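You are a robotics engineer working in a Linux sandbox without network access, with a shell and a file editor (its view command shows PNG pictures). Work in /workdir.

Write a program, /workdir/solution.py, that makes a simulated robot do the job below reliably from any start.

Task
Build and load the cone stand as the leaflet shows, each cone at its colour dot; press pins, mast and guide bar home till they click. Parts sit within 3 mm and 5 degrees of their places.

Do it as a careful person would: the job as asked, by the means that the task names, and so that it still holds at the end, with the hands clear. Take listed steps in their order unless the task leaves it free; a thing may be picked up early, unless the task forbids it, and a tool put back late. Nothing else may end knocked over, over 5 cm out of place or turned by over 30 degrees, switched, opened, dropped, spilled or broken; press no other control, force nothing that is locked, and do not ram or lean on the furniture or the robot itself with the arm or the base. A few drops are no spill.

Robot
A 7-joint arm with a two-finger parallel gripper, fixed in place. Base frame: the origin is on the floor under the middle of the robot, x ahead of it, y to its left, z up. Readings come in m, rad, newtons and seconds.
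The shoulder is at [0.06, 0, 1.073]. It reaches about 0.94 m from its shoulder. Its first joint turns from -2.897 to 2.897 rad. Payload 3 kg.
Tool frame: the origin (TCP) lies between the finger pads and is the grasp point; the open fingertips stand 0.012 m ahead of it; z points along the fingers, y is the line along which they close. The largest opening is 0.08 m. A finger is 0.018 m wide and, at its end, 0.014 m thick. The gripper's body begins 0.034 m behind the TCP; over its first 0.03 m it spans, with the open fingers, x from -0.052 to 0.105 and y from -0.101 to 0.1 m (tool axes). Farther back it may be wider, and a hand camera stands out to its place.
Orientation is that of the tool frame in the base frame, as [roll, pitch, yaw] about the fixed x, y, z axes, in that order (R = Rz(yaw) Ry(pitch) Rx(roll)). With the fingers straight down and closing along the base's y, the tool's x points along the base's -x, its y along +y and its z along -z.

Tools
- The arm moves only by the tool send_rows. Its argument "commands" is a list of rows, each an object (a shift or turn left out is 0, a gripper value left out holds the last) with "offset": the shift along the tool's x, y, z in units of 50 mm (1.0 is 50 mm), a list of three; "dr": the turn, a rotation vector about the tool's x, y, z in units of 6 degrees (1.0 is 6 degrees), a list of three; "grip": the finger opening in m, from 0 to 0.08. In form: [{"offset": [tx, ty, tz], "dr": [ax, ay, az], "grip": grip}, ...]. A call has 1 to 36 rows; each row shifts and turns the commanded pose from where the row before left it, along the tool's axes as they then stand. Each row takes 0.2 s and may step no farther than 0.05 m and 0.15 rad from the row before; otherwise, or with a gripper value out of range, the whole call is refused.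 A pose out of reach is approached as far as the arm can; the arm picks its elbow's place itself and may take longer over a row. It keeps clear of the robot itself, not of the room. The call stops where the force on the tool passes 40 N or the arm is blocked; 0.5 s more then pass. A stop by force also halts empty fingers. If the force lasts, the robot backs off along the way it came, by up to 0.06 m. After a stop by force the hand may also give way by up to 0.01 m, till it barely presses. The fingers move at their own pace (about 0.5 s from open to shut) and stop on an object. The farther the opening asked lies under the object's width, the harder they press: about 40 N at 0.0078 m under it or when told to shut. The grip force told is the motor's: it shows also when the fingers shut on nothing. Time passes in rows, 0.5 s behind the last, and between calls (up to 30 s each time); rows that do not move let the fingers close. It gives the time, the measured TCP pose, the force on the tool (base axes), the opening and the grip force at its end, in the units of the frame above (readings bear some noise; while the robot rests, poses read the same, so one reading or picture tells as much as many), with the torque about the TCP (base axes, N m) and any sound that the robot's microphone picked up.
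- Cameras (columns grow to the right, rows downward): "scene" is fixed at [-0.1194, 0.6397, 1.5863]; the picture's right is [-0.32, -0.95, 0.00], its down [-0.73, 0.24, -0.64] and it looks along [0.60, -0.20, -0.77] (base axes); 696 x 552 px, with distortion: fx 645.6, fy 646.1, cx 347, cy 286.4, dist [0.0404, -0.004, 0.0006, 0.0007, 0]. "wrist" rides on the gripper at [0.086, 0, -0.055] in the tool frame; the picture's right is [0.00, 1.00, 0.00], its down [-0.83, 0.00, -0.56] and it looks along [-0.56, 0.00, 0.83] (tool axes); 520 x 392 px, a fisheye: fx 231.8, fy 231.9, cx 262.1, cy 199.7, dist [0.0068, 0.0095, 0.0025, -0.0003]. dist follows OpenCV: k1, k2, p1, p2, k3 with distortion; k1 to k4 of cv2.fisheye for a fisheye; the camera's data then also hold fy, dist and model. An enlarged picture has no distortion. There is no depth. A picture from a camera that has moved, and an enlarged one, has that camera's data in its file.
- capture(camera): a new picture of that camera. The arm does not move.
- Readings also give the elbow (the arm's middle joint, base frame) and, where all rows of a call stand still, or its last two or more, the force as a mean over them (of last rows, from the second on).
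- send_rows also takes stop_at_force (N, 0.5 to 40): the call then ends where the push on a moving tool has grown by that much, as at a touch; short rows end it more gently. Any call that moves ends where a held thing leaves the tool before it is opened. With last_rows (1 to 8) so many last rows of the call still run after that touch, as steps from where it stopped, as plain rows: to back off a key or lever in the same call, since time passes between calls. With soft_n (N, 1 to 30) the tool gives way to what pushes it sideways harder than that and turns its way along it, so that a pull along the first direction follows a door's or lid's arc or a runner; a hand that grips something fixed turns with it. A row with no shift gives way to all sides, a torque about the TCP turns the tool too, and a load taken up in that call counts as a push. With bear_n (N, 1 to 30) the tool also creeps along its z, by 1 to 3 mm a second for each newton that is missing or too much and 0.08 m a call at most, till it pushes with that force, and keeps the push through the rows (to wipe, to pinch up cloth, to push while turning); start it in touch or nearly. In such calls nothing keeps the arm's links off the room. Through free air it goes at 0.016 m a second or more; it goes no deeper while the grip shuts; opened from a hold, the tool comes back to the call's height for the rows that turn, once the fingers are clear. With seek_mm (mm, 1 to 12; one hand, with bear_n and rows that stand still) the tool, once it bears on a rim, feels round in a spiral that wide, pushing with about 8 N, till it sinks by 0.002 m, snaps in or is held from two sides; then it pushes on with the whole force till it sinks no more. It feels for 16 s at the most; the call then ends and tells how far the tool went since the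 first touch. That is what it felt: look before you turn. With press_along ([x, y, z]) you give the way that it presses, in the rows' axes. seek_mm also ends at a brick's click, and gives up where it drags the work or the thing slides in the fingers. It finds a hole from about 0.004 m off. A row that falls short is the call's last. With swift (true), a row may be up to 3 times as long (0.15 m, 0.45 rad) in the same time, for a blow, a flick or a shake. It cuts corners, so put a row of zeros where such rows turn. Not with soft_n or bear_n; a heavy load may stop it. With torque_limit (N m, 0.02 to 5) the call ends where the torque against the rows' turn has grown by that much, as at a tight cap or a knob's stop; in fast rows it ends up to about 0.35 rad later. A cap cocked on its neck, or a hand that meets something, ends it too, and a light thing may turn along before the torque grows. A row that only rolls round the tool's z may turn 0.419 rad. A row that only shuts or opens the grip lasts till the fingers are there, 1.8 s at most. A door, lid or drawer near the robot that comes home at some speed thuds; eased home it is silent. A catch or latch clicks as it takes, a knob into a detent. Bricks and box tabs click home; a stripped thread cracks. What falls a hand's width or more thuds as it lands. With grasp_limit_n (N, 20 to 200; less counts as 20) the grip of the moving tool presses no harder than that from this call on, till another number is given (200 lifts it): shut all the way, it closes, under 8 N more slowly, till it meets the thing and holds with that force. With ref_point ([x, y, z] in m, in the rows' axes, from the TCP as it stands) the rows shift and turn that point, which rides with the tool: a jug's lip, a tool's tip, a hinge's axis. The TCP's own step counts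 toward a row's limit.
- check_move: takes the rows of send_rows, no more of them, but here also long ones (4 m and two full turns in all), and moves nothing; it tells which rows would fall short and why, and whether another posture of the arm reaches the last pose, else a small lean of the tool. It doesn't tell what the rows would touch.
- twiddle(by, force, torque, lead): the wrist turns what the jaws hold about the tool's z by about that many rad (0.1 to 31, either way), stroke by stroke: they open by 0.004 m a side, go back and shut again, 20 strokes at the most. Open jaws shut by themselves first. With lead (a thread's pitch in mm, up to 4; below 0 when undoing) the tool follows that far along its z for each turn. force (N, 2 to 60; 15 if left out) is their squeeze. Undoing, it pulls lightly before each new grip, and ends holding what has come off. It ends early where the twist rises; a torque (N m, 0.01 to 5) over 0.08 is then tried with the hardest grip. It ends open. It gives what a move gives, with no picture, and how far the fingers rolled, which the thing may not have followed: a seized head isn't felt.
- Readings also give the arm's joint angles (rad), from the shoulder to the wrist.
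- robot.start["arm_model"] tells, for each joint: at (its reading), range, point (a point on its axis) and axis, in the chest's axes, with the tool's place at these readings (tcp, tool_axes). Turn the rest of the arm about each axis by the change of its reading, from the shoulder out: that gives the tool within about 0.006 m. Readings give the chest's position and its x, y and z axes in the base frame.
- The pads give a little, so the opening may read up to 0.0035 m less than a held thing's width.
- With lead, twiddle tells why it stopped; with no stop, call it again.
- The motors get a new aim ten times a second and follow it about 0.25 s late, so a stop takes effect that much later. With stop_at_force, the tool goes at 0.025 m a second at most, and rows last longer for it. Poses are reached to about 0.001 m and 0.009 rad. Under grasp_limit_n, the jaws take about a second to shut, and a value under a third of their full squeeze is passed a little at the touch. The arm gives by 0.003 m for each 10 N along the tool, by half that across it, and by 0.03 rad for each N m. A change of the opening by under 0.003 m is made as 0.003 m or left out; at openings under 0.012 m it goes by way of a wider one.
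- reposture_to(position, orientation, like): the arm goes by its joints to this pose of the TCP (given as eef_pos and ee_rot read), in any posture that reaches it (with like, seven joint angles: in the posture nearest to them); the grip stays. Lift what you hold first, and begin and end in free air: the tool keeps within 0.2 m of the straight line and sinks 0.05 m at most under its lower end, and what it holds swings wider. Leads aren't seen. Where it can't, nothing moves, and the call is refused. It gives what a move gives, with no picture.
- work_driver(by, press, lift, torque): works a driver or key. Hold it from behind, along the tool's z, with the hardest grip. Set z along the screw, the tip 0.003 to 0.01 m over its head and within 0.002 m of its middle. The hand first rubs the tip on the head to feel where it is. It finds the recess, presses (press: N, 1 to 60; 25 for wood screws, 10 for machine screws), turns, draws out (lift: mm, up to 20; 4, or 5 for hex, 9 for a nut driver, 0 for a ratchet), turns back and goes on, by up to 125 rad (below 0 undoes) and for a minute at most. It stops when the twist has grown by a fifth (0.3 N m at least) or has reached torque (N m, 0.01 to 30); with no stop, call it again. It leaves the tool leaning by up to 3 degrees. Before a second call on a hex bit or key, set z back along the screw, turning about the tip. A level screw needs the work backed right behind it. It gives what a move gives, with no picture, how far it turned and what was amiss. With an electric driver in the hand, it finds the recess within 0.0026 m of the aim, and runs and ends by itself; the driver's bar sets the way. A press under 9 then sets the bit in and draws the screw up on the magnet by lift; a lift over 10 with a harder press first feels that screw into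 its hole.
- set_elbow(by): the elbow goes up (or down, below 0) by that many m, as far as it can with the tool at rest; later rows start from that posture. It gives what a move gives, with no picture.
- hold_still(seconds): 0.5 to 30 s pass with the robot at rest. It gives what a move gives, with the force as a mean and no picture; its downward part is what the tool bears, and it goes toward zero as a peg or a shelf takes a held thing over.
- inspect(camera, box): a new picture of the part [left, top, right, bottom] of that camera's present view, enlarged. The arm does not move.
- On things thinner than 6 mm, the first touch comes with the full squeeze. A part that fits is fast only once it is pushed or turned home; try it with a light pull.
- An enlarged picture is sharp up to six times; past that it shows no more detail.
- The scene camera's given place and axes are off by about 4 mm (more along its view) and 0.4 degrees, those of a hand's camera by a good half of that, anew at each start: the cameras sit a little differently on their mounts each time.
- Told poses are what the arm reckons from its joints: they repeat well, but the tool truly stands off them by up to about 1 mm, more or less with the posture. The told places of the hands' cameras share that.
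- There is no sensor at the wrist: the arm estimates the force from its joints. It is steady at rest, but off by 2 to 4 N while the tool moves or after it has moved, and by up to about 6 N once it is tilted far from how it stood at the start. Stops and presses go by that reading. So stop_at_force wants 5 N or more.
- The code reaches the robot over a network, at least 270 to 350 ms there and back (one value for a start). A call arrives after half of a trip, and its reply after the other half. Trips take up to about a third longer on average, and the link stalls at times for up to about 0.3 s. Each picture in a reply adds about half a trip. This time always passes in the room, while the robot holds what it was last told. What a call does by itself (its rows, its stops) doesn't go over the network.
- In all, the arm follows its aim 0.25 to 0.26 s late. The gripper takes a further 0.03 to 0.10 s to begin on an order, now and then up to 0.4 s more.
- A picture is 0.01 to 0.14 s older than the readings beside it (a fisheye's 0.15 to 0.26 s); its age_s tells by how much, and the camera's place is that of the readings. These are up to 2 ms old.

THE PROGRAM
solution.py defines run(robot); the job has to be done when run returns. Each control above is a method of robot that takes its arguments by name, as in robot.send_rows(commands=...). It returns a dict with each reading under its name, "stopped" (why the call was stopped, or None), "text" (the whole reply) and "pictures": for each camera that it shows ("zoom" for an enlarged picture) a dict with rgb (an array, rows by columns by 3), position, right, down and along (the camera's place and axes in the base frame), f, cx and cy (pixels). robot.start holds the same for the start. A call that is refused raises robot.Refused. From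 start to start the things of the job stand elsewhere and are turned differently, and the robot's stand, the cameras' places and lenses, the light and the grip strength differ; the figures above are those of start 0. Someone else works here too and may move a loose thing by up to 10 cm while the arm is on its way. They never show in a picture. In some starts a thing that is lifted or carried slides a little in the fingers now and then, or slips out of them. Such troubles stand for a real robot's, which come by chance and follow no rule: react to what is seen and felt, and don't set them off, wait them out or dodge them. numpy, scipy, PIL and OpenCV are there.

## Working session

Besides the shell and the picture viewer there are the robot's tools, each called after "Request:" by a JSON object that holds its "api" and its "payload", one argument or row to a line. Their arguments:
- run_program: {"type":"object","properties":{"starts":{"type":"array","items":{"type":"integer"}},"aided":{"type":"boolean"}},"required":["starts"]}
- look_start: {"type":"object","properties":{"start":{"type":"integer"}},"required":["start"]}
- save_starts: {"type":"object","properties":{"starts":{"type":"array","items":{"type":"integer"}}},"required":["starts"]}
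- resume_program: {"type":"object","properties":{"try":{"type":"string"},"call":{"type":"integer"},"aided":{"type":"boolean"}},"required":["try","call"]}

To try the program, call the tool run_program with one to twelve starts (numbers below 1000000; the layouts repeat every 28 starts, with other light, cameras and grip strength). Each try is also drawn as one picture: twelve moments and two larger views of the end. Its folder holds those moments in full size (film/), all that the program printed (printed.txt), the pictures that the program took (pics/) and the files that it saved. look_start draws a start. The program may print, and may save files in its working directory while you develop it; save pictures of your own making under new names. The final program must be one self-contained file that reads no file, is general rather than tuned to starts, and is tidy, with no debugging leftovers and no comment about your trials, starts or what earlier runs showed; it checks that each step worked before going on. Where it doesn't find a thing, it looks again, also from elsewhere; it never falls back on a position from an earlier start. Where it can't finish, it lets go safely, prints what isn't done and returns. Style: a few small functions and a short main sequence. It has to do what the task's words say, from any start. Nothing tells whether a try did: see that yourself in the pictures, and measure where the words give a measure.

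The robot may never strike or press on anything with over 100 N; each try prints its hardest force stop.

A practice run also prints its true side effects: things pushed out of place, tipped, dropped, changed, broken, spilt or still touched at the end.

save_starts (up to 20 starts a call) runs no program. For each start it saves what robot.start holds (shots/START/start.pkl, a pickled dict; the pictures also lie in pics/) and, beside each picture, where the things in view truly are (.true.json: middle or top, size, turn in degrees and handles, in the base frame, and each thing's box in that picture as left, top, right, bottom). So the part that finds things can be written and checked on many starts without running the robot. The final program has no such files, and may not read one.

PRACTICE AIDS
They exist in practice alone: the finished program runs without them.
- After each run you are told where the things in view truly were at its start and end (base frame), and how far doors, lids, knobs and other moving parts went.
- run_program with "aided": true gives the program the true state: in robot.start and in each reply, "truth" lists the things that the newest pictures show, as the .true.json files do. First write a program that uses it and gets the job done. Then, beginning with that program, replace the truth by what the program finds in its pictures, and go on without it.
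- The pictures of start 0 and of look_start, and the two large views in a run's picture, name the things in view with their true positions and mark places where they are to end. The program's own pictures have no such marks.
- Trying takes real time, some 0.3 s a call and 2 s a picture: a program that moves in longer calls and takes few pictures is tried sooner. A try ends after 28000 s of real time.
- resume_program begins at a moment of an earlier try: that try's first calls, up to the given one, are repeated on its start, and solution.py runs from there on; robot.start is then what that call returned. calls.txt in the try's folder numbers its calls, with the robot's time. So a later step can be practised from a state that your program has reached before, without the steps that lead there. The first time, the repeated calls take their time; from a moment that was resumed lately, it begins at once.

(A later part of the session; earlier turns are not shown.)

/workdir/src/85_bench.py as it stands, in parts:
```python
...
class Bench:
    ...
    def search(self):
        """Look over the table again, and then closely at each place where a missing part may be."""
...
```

```bash
cd /workdir && for s in 48 53; do echo == $s; grep -B6 -A8 "INJECT" runs/064_start$s/notes.txt | grep -v "settle\|EMPTY\| press " | cut -c1-170 | tail -42; done
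```

```text
== 48
[75] pick q 0.72 [-1.2  2.   0.2] 2.7207
[78] grip 0.0078 38.1 [ 0.5 -0.3  0.5]
[78]   INJECT 7 of 11
[79]   STOPPED injected
[79] TROUBLE the arm was stopped on its way
[121] found 
      pin(-35,-102,21|0^67) -> pin(-36,-114,18|161^38) 0.09 
      pin(117,0,27|0^0) -> pin(129,23,4|89^51) 0.54 
      pin(596,125,67|103^16) -> pin(603,126,63|95^8) 0.18
[121] PICK pin(129,23,4|90^51) cost 1.82 rise 10 51 0
[123] pick q 0.59 [ 0.8  1.1 -0.4] 0.517
--
[186] down 31.1 of 30.9 [-0.4 -0.4] [-1.8, 0.6, 1.1] False 150 0
[190] check q 0.71 [-0.7 -0.5 -0. ] [-0.1  0.2 57.3]
[190] PICK felt(236,39,-11|0^100) cost 0.69 rise 0 70 0
[192] pick q 0.75 [-0.8  1.1 -0. ] 0.1733
[195]   STOPPED stopped in row 4: the held thing left the tool; the commanded pose is now the measured one
[196] grip 0.0518 1.8 [-0.4 -0.4 -0.1]
[196]   INJECT 7 of 16
[197]   STOPPED injected
[197] TROUBLE the arm was stopped on its way
[239] found 
      felt(236,39,-11|0^100) -> felt(237,52,-23|12^172) 0.17 
      felt(-39,-0,4|0^-0) -> felt(-63,-13,2|168^21) 0.15 
      felt(145,30,4|0^-0) -> felt(148,27,4|0^0) 0.72
[239] PICK felt(148,27,4|0^-1) cost 1.32 rise 5 59 0
[241] pick q 0.59 [-0.2  0.5  0.1] 0.0581
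--
[279] down 30.8 of 30.9 [-0.7  0. ] [-0.1, 1.6, 1.6] False 30 9
[283] check q 0.74 [-0.4 -0.1 -0.1] [ 0.1  0.1 57.3]
[283] PICK hold(321,-112,-2|0^-133) cost 0.14 rise 0 43 0
[285] pick q 0.69 [-0.9  0.5 -0.2] 0.0243
[288] grip 0.0311 37.5 [ 0.1  0.4 -0.3]
[288]   INJECT 7 of 21
[289]   STOPPED injected
[289]   HEARD thud
[289] TROUBLE the arm was stopped on its way
[290]   HEARD thud, thud, thud
[325] found 
      hold(321,-112,-2|0^-133) -> hold(312,-128,4|86^90) 0.15 
      hold(-117,-0,28|0^-104) -> hold(-113,-2,9|36^171) 0.21
[325] PICK hold(252,-74,-2|0^-133) cost 0.13 rise 0 65 0
== 53
[18] base [375.3 452.3 772. ] 6 0.2762
[18] stock pin(-134,-102,21|0^-117) pin(-84,-102,21|0^-122) pin(16,-102,21|0^2) pin(-35,-102,21|0^-168) felt(235,129,-11|0^31) felt(235,39,-11|0^80) felt(328,39,-11|0^46)
[18] PICK pin(-35,-102,21|0^-168) cost 0.80 rise 0 102 0
[20] pick q 0.71 [-0.4  0.8  0. ] 1.6447
[23] grip 0.0076 39.0 [-0.1  0.1  0.3]
[23]   INJECT 3 of 10
[24]   STOPPED injected
[24] TROUBLE the arm was stopped on its way
[25]   HEARD thud
[26]   HEARD thud, thud
[78] found 
      pin(-35,-102,21|0^-168) -> pin(-42,-119,4|14^-105) 0.04 
      pin(-117,0,27|0^0) -> pin(-131,0,38|21^177) 0.04 
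      pin(515,119,68|106^24) -> pin(514,125,73|91^1) 0.05 
```

```bash
cd /workdir && awk -F'[][]' '{if($2>0)n=$2} n>=206 && n<=338' runs/064_start51/notes.txt | grep -v "EMPTY\| press " | cut -c1-175 | head -50; cat w/show.py | head -30; python3 w/show.py 064_start51 pick,hand,check 208 215 224 286
```

```text
[206] check q 0.73 [-0.4  0.1  0.2] [-0.1  0.2 57.3]
[206] PICK felt(229,30,-3|0^125) cost 1.11 rise 0 65 0
[208] pick q 0.71 [-0.3  0.7  0.3] 0.5656
[211] grip 0.0532 3.3 [0.2 0.4 0.1]
[215] hand q 0.45 0.49 [ 2.1 -0.1 -1.3] [ 2.3 -0.  -1.3] [-0.1  0.8 -0. ] 0.0532 3.7
[219]     settle 0.65 [-0.6 -0.3  0. ]
[220]   STOPPED stopped in row 3: the held thing left the tool; the commanded pose is now the measured one
[220] down 34.0 of 32.1 [0.4 1.6] [0.8, -1.3, 0.9] False 120 1
[224] check q 0.05 [-5.7 -1.3 -1. ] [-1.   1.7 57.3]
[224] TROUBLE it is not where it was put
[270] found 
      felt(229,30,-3|0^125) -> felt(237,28,-4|148^159) 0.13 
      felt(-39,0,4|1^0) -> felt(-41,-13,3|15^55) 0.16 
      felt(236,39,-11|0^130) -> felt(231,49,-26|160^172) 0.17 
      felt(-95,50,4|0^0) -> felt(-85,57,-5|148^156) 0.62
[270] PICK felt(236,129,-11|0^-160) cost 1.32 rise 0 140 10
[272] pick q 0.68 [-1.5  0.6  0.5] 0.2078
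[275] grip 0.0524 1.3 [-0.2  0.3  0.8]
[277] hand q 0.61 0.61 [-0.1  0.  -0.4] [-0.1  0.  -0.4] [-0.1 -0.2  0. ] 0.0524 1.7
[281]     settle 0.65 [0.5 0.1 0. ]
[282] down 48.3 of 31.6 [-0.1  2.1] [0.2, -1.3, 0.9] False 120 9
[286] check q 0.06 [ 3.4 -2.9 -1. ] [-0.7  2.7 57.2]
[286] TROUBLE it is not where it was put
[338] found 
      felt(236,129,-11|0^-160) -> felt(231,141,-21|14^-141) 0.20 
      felt(-39,0,4|1^0) -> felt(-39,-9,-4|17^17) 0.16 
      felt(-110,25,-18|0^0) -> felt(-117,-0,4|0^36) 0.63 
      felt(-25,35,4|0^0) -> felt(-36,18,35|58^50) 0.17 
      felt(-55,55,-18|0^0) -> felt(-85,57,-5|32^46) 0.53
[338] PICK felt(-85,57,-4|32^90) cost 2.58 rise 7 77 22
# show.py RUN tags calls... : overlays (red = guess, green = fit)
exec(open('w/dev.py').read())
run,tags=sys.argv[1],sys.argv[2].split(','); calls=list(map(int,sys.argv[3:])); ims=[]
for t,n,vs,a,b in log(run,tags):
    if not calls or n in calls:
        im=draw(vs[0],[(a.kind.shape,a.pose,(0,0,255)),(b.kind.shape,b.pose)]); cv2.putText(im,f'{t} {n}',(5,20),0,0.7,(255,255,0),2); ims.append(im)
mont(ims,'w/a.png',3 if len(ims)<=6 else 4,1 if len(ims)<=6 else 0.8)
```

View /workdir/w/a.png

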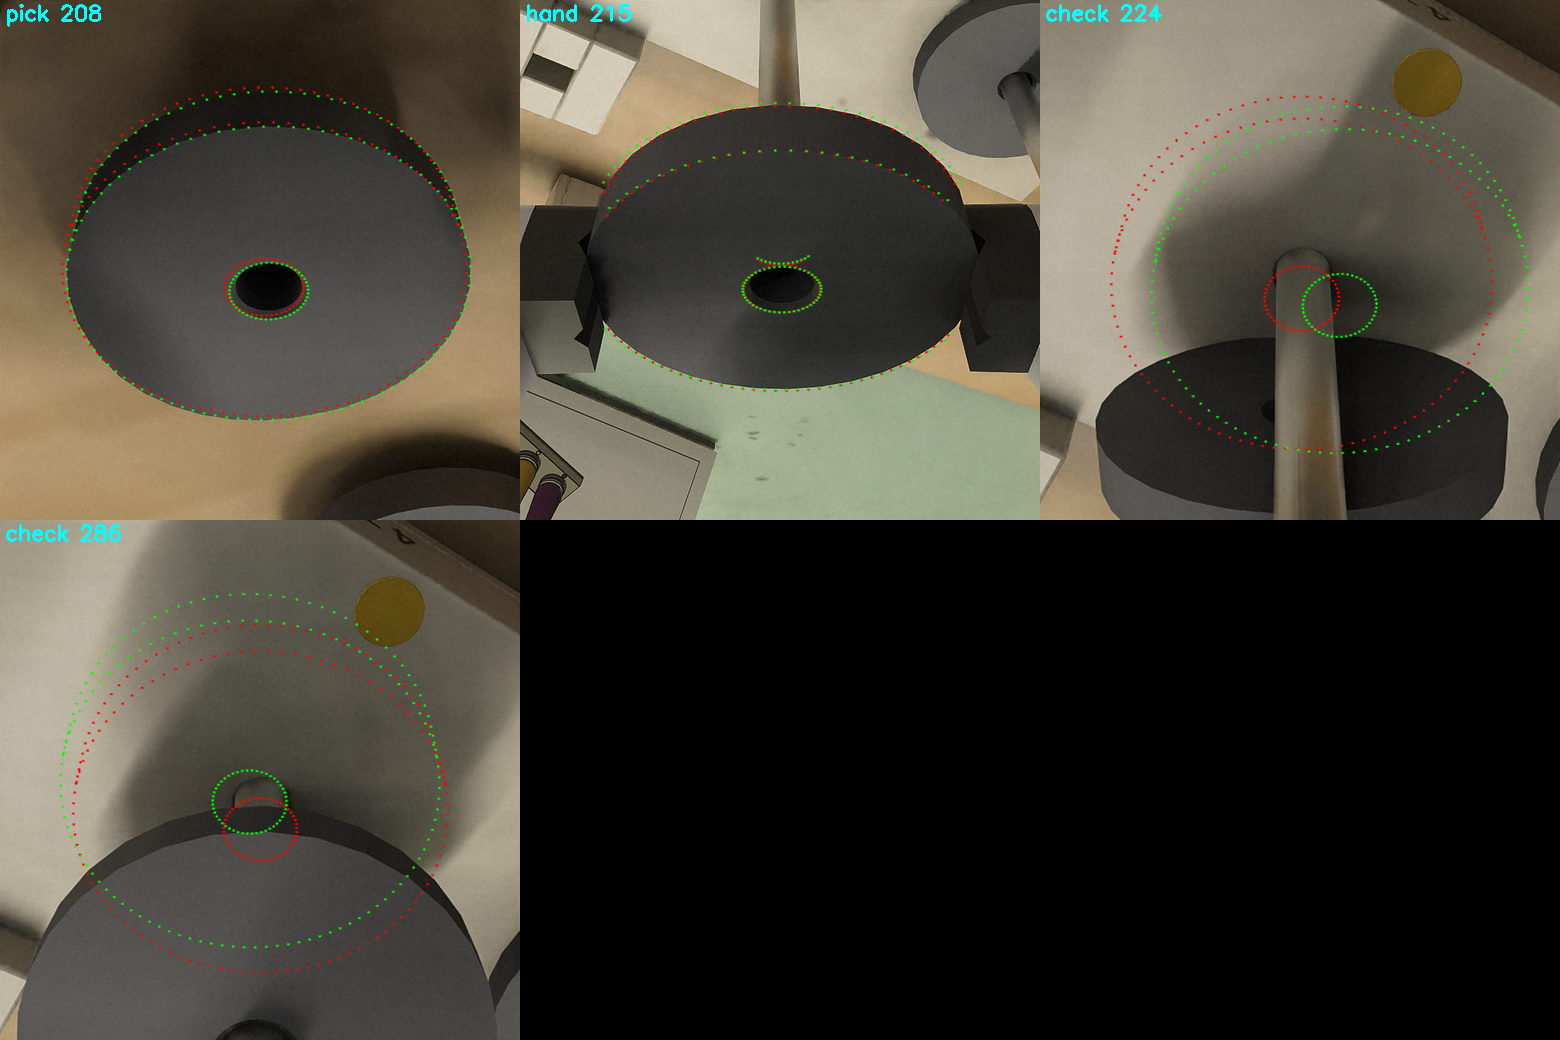

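```bash
cd /workdir && cat > w/t115.py <<'EOF'
import glob,re,numpy as np,collections
rows=collections.defaultdict(list)
for f in sorted(glob.glob('runs/0[56]*/notes.txt')):
    if f[5:8]<'052': continue
    kind=None; L=open(f).read().split('\n')
    for i,l in enumerate(L):
        m=re.search(r'PICK (\w+)',l)
        if m: kind=m[1]; tilt=l.split()[-1]
        m=re.search(r'\] hand q ([\d.]+) ([\d.]+) \[([^\]]*)\] \[[^\]]*\] \[([^\]]*)\] ([\d.]+)',l)
        if m:
            d=np.array(m[3].split(),float); nxt=[x for x in L[i+1:i+14] if re.search(r'\] (down|check|TROUBLE|hand|PICK)',x)]
            rows[kind].append((f.split('/')[1],l.split(']')[0][1:],float(m[1]),float(m[2]),d,np.array(m[4].split(),float),tilt,m[5],nxt[:2]))
for kind,th in (('felt',0.48),('guid',0.336)):
    R=rows[kind]; print(kind,len(R),'wide',sum(r[2]<th for r in R),'q0 pct',np.percentile([r[2] for r in R],[2,10,25,50]))
    for r in R:
        if r[2]<th+0.005 and (r[3]>r[2]) or abs(r[4][0])>1.2: print('  ',r[0],r[1],r[2],r[3],r[4],r[5],'tilt',r[6],r[7],'|',' | '.join(x.split('] ',1)[1][:38] for x in r[8]))
EOF
python3 w/t115.py | cut -c1-210
```

```text
felt 226 wide 23 q0 pct [0.43  0.475 0.52  0.57 ]
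   052_start197 139 0.47 0.54 [-1.7  0.   0.5] [ 0.2 -1.1 -0. ] tilt 10 0.0507 | down 31.9 of 32.2 [-0.4 -0.1] [-0.4, 0 | check q 0.70 [-0.5  0.6 -0.5] [ 0.1 -0
   055_start204 119 0.43 0.61 [-0.1 -0.   0. ] [-0.1  0.2 -0. ] tilt 0 0.0515 | down 31.2 of 31.7 [0.  0.9] [0.6, -0.8 | check q 0.73 [0.3 0.  0.1] [ 0.1 -0.1 
   055_start206 138 0.48 0.51 [-0.2 -0.   0.5] [-0.2 -0.   0. ] tilt 10 0.0526 | down 32.6 of 32.4 [-0.3 -0.8] [-0.2, 1 | check q 0.70 [-0.3 -0.6 -0.6] [ 0.1 -0
   055_start206 154 0.4 0.4 [ 1.8 -0.  -1. ] [-0.1  0.4  0. ] tilt 10 0.0529 | down 31.9 of 31.5 [-0.3  0.6] [0.9, 1. | check q 0.66 [-0.5 -0.7 -0.1] [ 0.1 -0
   055_start208 119 0.43 0.63 [-0.7 -0.   0.5] [-0.1 -0.4  0. ] tilt 0 0.0525 | down 31.9 of 31.7 [0.1 0.7] [-0.4, 0.6 | check q 0.72 [0.4 0.1 0.1] [-0.1  0.  
   055_start209 137 0.44 0.46 [1.1 0.1 0.1] [-0.   0.4  0. ] tilt 0 0.0522 | down 32.0 of 32.1 [0.4 0.4] [-1.9, 0.0 | check q 0.70 [-0.   0.9 -0.4] [-0.1 -0
   055_start224 137 0.46 0.58 [-1.1 -0.1  0.9] [ 0.2 -0.4  0. ] tilt 0 0.0513 | down 32.2 of 32.2 [-0.6 -0.6] [1.3, -0 | check q 0.70 [ 0.3 -1.6 -0.2] [-0.1 -0
   055_start224 181 0.43 0.46 [-1.  -0.1  0.4] [ 0.4 -0.7 -0.1] tilt 10 0.051 | down 31.1 of 31.4 [-0.1  0.2] [0.1, -0 | check q 0.71 [-0.  -0.6 -0. ] [-0.  -0
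   055_start226 101 0.53 0.53 [ 1.6  0.2 -0.9] [ 0.8  1.  -0. ] tilt 0 0.0523 | down 53.7 of 31.0 [0.3 1.1] [1.3, -0.7 | check q 0.72 [-0.1  0.4 -0.3] [-0.1  0
   055_start229 170 0.46 0.65 [-1.9  0.1  0.8] [ 0.1 -0.7 -0. ] tilt 0 0.0519 | down 30.2 of 30.6 [0.6 0.7] [2.0, -0.5 | check q 0.69 [ 0.3  0.1 -0.1] [ 0.1 -0
   056_start232 165 0.47 0.56 [-2.   0.1  1.2] [ 0.4 -1.  -0. ] tilt 0 0.0509 | down 30.7 of 30.9 [-0.7 -0.1] [-0.7, 0 | check q 0.69 [-0.7  0.3 -0.8] [ 0.2 -0
   056_start234 133 0.45 0.54 [-0.8 -0.1  1.2] [ 0.1 -0.3 -0. ] tilt 10 0.0518 | down 32.4 of 32.0 [0.5 0.1] [0.8, 1.6, | check q 0.70 [-0.6 -0.1 -0.1] [ 0.  -0
   056_start235 112 0.57 0.57 [ 1.5 -0.1 -1.6] [-0.4  0.6  0. ] tilt 0 0.0522 | down 32.2 of 32.2 [ 0.1 -0.1] [-1.7, 2 | check q 0.71 [-0.4 -0.4 -0. ] [-0.1 -0
   056_start237 144 0.6 0.6 [ 1.8 -0.1  3.2] [-0.5  0.8  0.1] tilt 10 0.0521 | down 32.5 of 32.1 [0.3 0.4] [-0.6, 1.4 | check q 0.73 [ 1.1  0.2 -0.3] [ 0.   0
   057_start254 124 0.45 0.55 [-2.4  0.   0.1] [ 0.4 -0.4 -0. ] tilt 0 0.051 | down 31.4 of 31.6 [0.3 0.4] [0.9, -1.8 | check q 0.72 [ 0.4 -0.1 -0.4] [ 0.1 -0
   057_start254 155 0.47 0.56 [-1.1 -0.1  1.4] [-0.2 -0.7  0. ] tilt 0 0.0512 | down 32.0 of 31.8 [0.8 0.1] [-1.0, -1. | check q 0.71 [-0.3 -1.  -0.1] [-0.  -0
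   057_start257 154 0.48 0.48 [-1.3  0.1  1.7] [ 0.5 -0.9 -0. ] tilt 0 0.0525 | down 32.1 of 31.9 [0.  0.5] [0.9, 0.6, | check q 0.70 [ 0.2 -0.4 -0.4] [-0.1  0
   057_start262 134 0.57 0.57 [1.5 0.  8.6] [ 0.2 -0.2 -0. ] tilt 10 0.0518 | down 31.2 of 31.6 [-0.   0.8] [0.9, -0 | check q 0.73 [-0.1  0.7 -0.6] [-0.   0
   057_start265 285 0.46 0.47 [0.1 0.  0.2] [ 0.1 -0.2 -0. ] tilt 10 0.0525 | down 32.0 of 31.9 [-1.2 -0.5] [-0.8, 0 | check q 0.72 [-0.8  0.   0.1] [-0.1 -0
   059_start280 114 0.42 0.6 [-2.3  0.   1.9] [-0.  -0.4 -0. ] tilt 0 0.0511 | down 31.9 of 31.8 [-0.5 -0. ] [-0.4, - | check q 0.72 [ 0.3 -0.6  0.3] [ 0.1 -0
   059_start282 175 0.44 0.59 [ 1.9 -0.1 -1.2] [-0.2  1.   0. ] tilt 0 0.0521 | down 30.7 of 31.0 [-0.6 -0.1] [-0.1, - | check q 0.73 [-0.7  0.7  0. ] [-0.1  0
   059_start283 514 0.53 0.53 [ 2.9 -0.1 -2.6] [-0.2  6.  -0.1] tilt 40 0.0521 | down 30.3 of 30.4 [-1.1  0.2] [-1.7, 1 | check q 0.05 [ 0.2  1.8 -0.1] [-2.3 -1
   059_start286 127 0.35 0.58 [ 1.4  0.  -0.5] [-0.1  0.4 -0. ] tilt 0 0.0525 | down 31.7 of 31.1 [0.1 1.3] [1.6, -0.1 | check q 0.72 [-0.1  0.4 -0.9] [-0.1 -0
   063_start46 124 0.42 0.57 [ 1.3  0.  -1.2] [-0.1  0.6  0. ] tilt 0 0.0527 | down 31.2 of 31.6 [-0.5  0.8] [-0.7, - | check q 0.72 [-0.9  1.1  0.2] [-0.1  0
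   063_start46 156 0.45 0.47 [ 1.   0.1 -0.7] [ 0.   0.4 -0. ] tilt 10 0.0524 | down 31.2 of 31.8 [0.4 0.4] [0.7, -0.3 | check q 0.71 [0.7 0.3 0.5] [-0.1  0.  
   063_start47 164 0.56 0.56 [ 1.6 -0.  -1.1] [-0.2  1.1  0. ] tilt 0 0.0503 | down 31.5 of 31.3 [-0.6  0.2] [-0.1, - | check q 0.72 [-0.8  0.9 -0. ] [-0.1  0
   063_start50 101 0.46 0.6 [-0.3 -0.   0.3] [ 0.2 -0.  -0. ] tilt 0 0.0521 | down 32.5 of 31.9 [-0.1 -0. ] [-0.9, - | check q 0.72 [-0.4 -0.1  0.1] [-0.1  0
   063_start52 104 0.6 0.6 [ 1.9  0.  -1.2] [0.2 0.9 0. ] tilt 0 0.0528 | down 31.6 of 31.6 [-0.3  0.3] [-1.8, 0 | check q 0.73 [-0.2 -0.1 -0.2] [-0.2 -0
   063_start77 137 0.48 0.56 [-1.7 -0.1  1.1] [ 0.4 -0.6 -0.1] tilt 10 0.0509 | down 31.0 of 31.4 [-0.3  1. ] [-1.1, 2 | check q 0.71 [ 0.2 -0.7  0.5] [ 0.   0
   064_start108 175 0.63 0.63 [ 1.6 -0.1 -0.4] [-0.   0.8  0. ] tilt 0 0.0525 | down 38.7 of 32.3 [-0.4  0.5] [-0.3, - | check q 0.72 [-0.3 -0.1 -0.3] [-0.  -0
   064_start45 320 0.47 0.56 [ 2.  -0.1 -1.9] [-0.2  0.9  0. ] tilt 0 0.0522 | down 31.9 of 30.9 [-0.6  0.1] [1.2, -0 | check q 0.72 [-0.4 -0.2  0.1] [-0.  -0
   064_start51 200 0.46 0.58 [ 2.   0.  -1.3] [ 0.6  0.7 -0. ] tilt 0 0.0522 | down 32.6 of 32.3 [-0.6  0.2] [1.9, -2 | check q 0.73 [-0.4  0.1  0.2] [-0.1  0
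   064_start51 215 0.45 0.49 [ 2.1 -0.1 -1.3] [-0.1  0.8 -0. ] tilt 0 0.0532 | down 34.0 of 32.1 [0.4 1.6] [0.8, -1.3 | check q 0.05 [-5.7 -1.3 -1. ] [-1.   1
guid 98 wide 5 q0 pct [0.254 0.4   0.44  0.48 ]
   052_start199 344 0.48 0.48 [ 1.6 -0.  -0.2] [ 0.3  0.2 -0. ] tilt 0 0.0153 | check q 0.45 [ 1.8  0.4 -0.6] [-0.2 -0 | PICK purp(-375,-73,33|0^10) cost 0.00 
   055_start205 341 0.52 0.52 [ 1.6 -0.   0.1] [ 0.7 -0.1  0.1] tilt 0 0.0154 | down 0.8 of 0.0 [1.9 0.6] [-1.2, -0.6, | check q 0.49 [-0.3  0.  -1.1] [ 0.3  0
   055_start224 270 0.45 0.45 [1.5 0.  0.1] [0.6 0.2 0.1] tilt 6 0.0153 | check q 0.31 [ 0.5 -0.1  0.1] [ 0.3 -0 | PICK teal(-241,-106,33|0^-44) cost 0.0
   055_start230 354 0.5 0.5 [1.3 0.1 0.7] [ 0.4 -0.4  0.2] tilt 0 0.0155 | down 0.7 of 0.0 [1.2 0.2] [-0.8, -1.8, | check q 0.39 [ 0.5  0.3 -0.2] [-0.4 -0
   056_start234 404 0.1 0.11 [-2.8 -0.2  2.4] [0.3 0.1 0.3] tilt 34 0.0191 | TROUBLE it is not to be seen in the fi | TROUBLE it is not in sight and within 
   056_start252 329 0.46 0.46 [ 1.3 -0.   0. ] [ 0.8 -0.3 -0. ] tilt 0 0.0154 | down -0.2 of 0.0 [ 0.4 -0.1] [-0.9, -3 | check q 0.40 [ 0.2 -0.7 -0.8] [-0.4 -0
   057_start265 701 0.27 0.29 [-1.2  0.   0.1] [0.1 0.1 0.3] tilt 56 0.0196 | down 2.6 of 0.0 [ 0.2 -1.6] [9.9, 4.7, | check q 0.39 [0.1 2.  1.4] [-0.1 -2.8 
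   058_start234 653 0.16 0.17 [-1.5  0.   0.4] [ 0.3 -0.  -0.4] tilt 52 0.0192 | down 1.6 of 0.0 [-0.6  1.1] [2.0, 2.9, | check q 0.25 [-0.4  1.   1.2] [ 0.1 -1
   059_start280 470 0.45 0.45 [1.5 0.1 1.1] [-0.1 -0.2  0.1] tilt 0 0.0152 | down 0.6 of 0.0 [2.6 0.7] [-0.7, -0.3, | check q 0.37 [ 1.2  0.2 -0.5] [-0.2  0
   059_start281 459 0.45 0.45 [ 1.5 -0.1 -0.6] [-0.2 -0.1 -0.1] tilt 0 0.0154 | down 0.9 of 0.0 [ 2.  -0.4] [-1.1, -0. | check q 0.38 [-0.1 -0.3 -0.7] [-0.3  0
   059_start282 328 0.5 0.5 [ 1.4 -0.2  0.8] [-0.3 -0.1  0. ] tilt 5 0.0152 | check q 0.42 [ 1.2  0.4 -0.8] [-0.1 -0 | PICK yell(-259,82,33|0^-33) cost 0.00 
   059_start284 285 0.42 0.42 [ 2.  -0.3 -0.3] [-0.2 -0.2  0.2] tilt 13 0.0154 | check q 0.37 [ 1.8  0.2 -0.6] [-0.2 -0 | PICK purp(-331,17,33|0^-41) cost 0.00 
   059_start285 567 0.32 0.48 [ 0.1 -0.1  0.9] [ 0.9  0.1 -0.1] tilt 0 0.0151 | down 1.0 of 0.0 [ 0.4 -0.3] [0.6, -0.8 | check q 0.39 [ 0.4  0.1 -0.1] [-0.1 -0
   063_start42 318 0.48 0.48 [ 1.3  0.  -0.1] [-0.1 -0.2 -0.1] tilt 5 0.0155 | check q 0.43 [ 0.1 -0.9 -0.1] [ 0.1 -0 | PICK yell(-214,119,33|0^84) cost 0.00 
   063_start50 327 0.45 0.45 [ 1.6  0.  -0.4] [0.1 0.1 0.2] tilt 0 0.0152 | down 1.1 of 0.0 [ 2.2 -0.1] [-1.5, -0. | check q 0.40 [-0.3 -0.4 -0.6] [-0.2  0
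   063_start55 281 0.51 0.51 [ 1.4 -0.3  0.9] [-1.  -0.2  0.1] tilt 14 0.0152 | check q 0.41 [ 2.1  0.6 -0. ] [ 0.1 -0 | PICK teal(-230,-8,33|0^144) cost 0.00 
   064_start108 550 0.52 0.52 [ 1.6 -0.  -0.1] [ 0.2 -0.2 -0. ] tilt 0 0.0153 | down 0.4 of 0.0 [ 2.  -0.2] [-0.9, -2. | check q 0.47 [ 0.5 -0.1 -0.7] [-0.  -0
```

```bash
cd /workdir && ls && wc -l src/* && cat build.sh && cat w/final.py
```

```text
build.sh
old
pics
runs
shots
solution.py
src
start0
w
   82 src/10_head.py
   57 src/20_shapes.py
  148 src/25_kit.py
   63 src/30_camera.py
  129 src/40_fit.py
  203 src/50_arm.py
   68 src/60_base.py
  229 src/70_survey.py
  169 src/80_plan.py
  173 src/85_bench.py
  450 src/90_job.py
 1771 total
#!/bin/sh
cd /workdir; cat src/[0-9]*.py "$@" > solution.py
# final.py : the tidy build, without the development lines
import glob,re
text=''.join(open(f).read() for f in sorted(glob.glob('src/[0-9]*.py')))
lines=[l for l in text.split('\n') if not re.match(r'\s*(note\(|keep\(|q0 = |close = list\(close\))',l)]
open('solution.py','w').write('\n'.join(lines).rstrip()+'\n')
```

```bash
cd /workdir && cat src/85_bench* 
```

```text
# ---------------------------------------------------------------- keeping track of the table

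# Places over the base from which the whole board is seen: x and y in mm, and the hand's yaw and tilt in degrees.
STATIONS = [(-150, 20, 15, 0), (-280, -90, 65, 0), (-90, -100, 90, 10), (100, -110, 90, 20), (290, -90, 115, 0),
            (150, 20, 200, 0)]
PERCH = Pose((0, -0.13, 0.3), facing(90 * DEG))
COUNTS = {PIN: 4, PAD: 4, HOLDER: 4, **dict.fromkeys(CONES, 1), MAST: 1, BAR: 1}
HOMES = {PIN: RACK, PAD: PEGS, MAST: [STAND]}


class Bench:
    """Knows where the base, the loose and the fitted parts and the furniture are, and steers the arm among them."""

    def __init__(self, robot):
        self.arm, self.loose, self.furniture = Arm(robot), [], np.zeros((0, 3))
        self.base = self.stations = self.posts = self.first_sight = None
        self.leaflet, self.fitted = [], {}  # all jobs in order, each a kind of part and its post, and the parts fitted
        self.load = self.refuge = None  # what the fingers hold, in the tool's frame, and a pose at which they can let go
        self.suspects = []  # where the part in work may be if something goes wrong
        self.bumps = []  # points where the fingers have met something unforeseen

    @property
    def jobs(self):
        return [job for job in self.leaflet if job not in self.fitted]

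    @property
    def parts(self):
        return [*self.loose, *self.fitted.values()]

    def relief(self, planned=(), without=()):
        parts = [*planned, *(part for part in self.parts if part not in without)]
        points = [self.base(FIXTURES), self.furniture, *self.bumps, *(part.skin for part in parts)]
        return Relief(self.base, np.concatenate(points))

    def target(self, kind, post):
        """A part as it is to end on a post: one of the holes or the socket.  A cone does not lean with its pin."""
        post = self.posts[post]
        return Part(kind, Pose(post.p, self.base.R if kind in CONES else post.R) @ Pose(Z * kind.seat))

    def missing(self, kind):
        return COUNTS[kind] - sum(part.kind is kind for part in self.parts)

    def possible(self, part):
        """Whether a part can be there: neither beyond the table's edge nor in the leaflet or the basket."""
        buried = Relief(self.base, self.furniture).lift(part.skin, 0)
        return self.base.inv(part.middle)[1] > TABLE_EDGE and buried < 20 * MM

    def safe(self, part):
        """Whether a part is well back from the table's edge."""
        return self.base.inv(part.middle)[1] > TABLE_EDGE + 45 * MM

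    def travel(self, goal, **options):
        """Loads are carried low; the empty hand stays over the height of any loose part.  Felt can seem lost and not be."""
        arm = self.arm
        body, floor = (np.r_[hand(arm.opening), self.load.skin], TABLE) if self.load else (hand(0.08), 0.1)

        def way(end):
            stops = route(arm.joints, self.relief(), arm.pose, end, body, floor)
            if not stops:
                raise Trouble("the arm has no clear way there")
            return stops

        if arm.askew and not self.load and arm.go(*way(self.base @ PERCH)):
            arm.straighten()
        for _ in range(4):
            if arm.go(*way(goal), **options):
                return
            if not (self.load and "left the tool" in str(arm.reading["stopped"]) and arm.holds(self.load.kind)):
                break
        raise Trouble("the arm was stopped on its way")

    def side_looks(self, part, pose):
        """Close pictures of a part from beside a tool pose.  They add what one line of sight does not tell."""
        sides = [pose @ Pose(Y * side) for side in (-0.07, 0.07)]
        station = best_pose(self.arm.joints, self.relief([part]), sides, hand(0.08) + 15 * MM * Z, 0.1).pose
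        if station is None:
            return []
        self.travel(station)
        return self.arm.looks(part)

    def tour(self):
        for station in self.stations:
            self.travel(station, grip=0.08)
            yield

    def measure(self, guess):
        """Measure the base and the camera's mount from several sides; the wide pictures, or None if it is not there."""
        self.base, sightings, views = guess, [], []
        self.stations = [guess @ Pose(np.array([x, y, 250]) * MM, facing(yaw * DEG, tilt * DEG))
                         for x, y, yaw, tilt in STATIONS]
        for _ in self.tour():
            views.append(self.arm.look())
            close = self.arm.look(guess(grid((-0.14, 0.14), (-0.05, 0.02), [0])))
            sightings += [(close, found[1]) for found in [find_marks(close, guess.p[2])] if found]
        if len(sightings) < 3:
            return None
        self.base, self.arm.mount, error = measure_base(guess, sightings)
        note("base", self.base.p * 1e3, len(sightings), error * 1e3)
        for view in views:
            view.pose = view.told.nudged(self.arm.mount)
        return views if error < 1.5 * MM else None

    def take_stock(self):
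        """Find the base, the furniture and the parts, and list the jobs."""
        views = next(filter(None, map(self.measure, base_guesses(self.arm))), None)
        if not views:
            raise Trouble("the base is not to be found")
        keep("survey", views, self.base)
        volume, ground = Volume(self.base, views), self.relief()
        self.furniture, self.first_sight = volume.furniture(), volume.tints
        self.posts = [self.base @ Pose(place) for place in (*HOLES, SOCKET)]
        self.leaflet = [(kind, post) for kinds in ([PIN] * 4, [PAD] * 4, [HOLDER] * 4, volume.cones_by_dots())
                        for post, kind in enumerate(kinds)] + [(MAST, 4), (BAR, 4)]
        for kind, count in COUNTS.items():
            homes = [Part(kind, self.base @ Pose(home)) for home in HOMES.get(kind, [])]
            guesses = volume.guesses(kind, count + 1) if kind.colour else []
            self.loose += list(filter(self.possible, find(homes, guesses, views, ground)))[:count]
        note("stock", *map(tell, self.loose))
        if any(map(self.missing, COUNTS)):
            self.search()

    def strike_off(self, views):
        """Forget the parts that are in doubt or that wide pictures no longer show where they were, and return them."""
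        def quality(part):
            return refit(part, views, (1.5, 1), (1, 1), 0.4 * MM)[1]

        gone = [part for part in self.loose if part not in self.suspects and not convincing(part, quality(part))]
        self.loose = [part for part in self.loose if part not in self.suspects + gone]
        topmost = {post: (kind, post) for kind, post in self.fitted}.values()
        pulled = [job for job in topmost if job[0].sunk and quality(self.fitted[job]) < 0.09]
        return self.suspects + gone + [self.fitted.pop(job) for job in pulled]

    def search(self):
        """Look over the table again, and then closely at each place where a missing part may be."""
        views = [self.arm.look() for _ in self.tour()]
        keep("survey", views, self.base, self.loose, list(self.fitted.values()), self.suspects)
        guesses = self.strike_off(views)
        for view, part in itertools.product(views, self.parts):
            view.hide(part.skin)
        volume = Volume(self.base, views, self.first_sight)
        for kind in filter(self.missing, COUNTS):
            count = self.missing(kind) + 2
            more = volume.rods(kind, self.relief()) if kind.thin else volume.guesses(kind, count, (0, BOARD, TABLE))
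            guesses += itertools.islice(filter(self.possible, more), count if kind.thin else None)
        close = list(zip(*[[self.arm.look(guess.skin) for guess in guesses] for _ in self.tour()]))
        keep("close", guesses, close)
        found = [self.examine(guess, close.pop(0), volume) for guess in guesses]
        note("found", *[f"\n      {tell(guess)} -> {tell(part)} {quality:.2f}" for guess, (quality, part) in zip(guesses, found)])
        for trust, part in sorted(found, key=lambda one: -one[0]):
            if part.kind is MAST:  # its ends look alike, but when it topples its foot stays near where it was
                was = next(guess for guess in guesses if guess.kind is MAST).pose.p
                part = min(part, part.flipped, key=lambda end: np.linalg.norm(end.pose.p - was))
            known = any(coincide(part, other, trust > 0.8 * part.kind.clear) for other in self.parts)
            believed = trust > part.kind.clear * (0.3 if part.kind.thin else 0.52)
            if believed and self.missing(part.kind) and self.possible(part) and not known:
                self.loose.append(levelled(part, self.base))

    def examine(self, guess, views, volume):
        """How far to trust what close pictures show near a guess, and the part."""
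        part, quality = recognise(guess, views, guess.kind.sure)
        return self.trust(part, quality, volume), end_for_end(part, views)

    def trust(self, part, quality, volume):
        """Any straight edge can pass for a thin part: the bar has to fit well, a fallen rod to be new and rest on something."""
        if part.kind is BAR:
            return quality - 0.22
        if not part.kind.thin or abs(part.pose.axis[2]) > 0.995:
            return quality
        buried = np.mean(Relief(self.base, self.base(FIXTURES)).lift(part.core[:, None], 0) > 2 * MM) > 0.6
        resting = not buried and self.relief().lift(part.core, 0) > -part.kind.width - MM
        return 1.2 * quality * volume.newness(part) * resting
```

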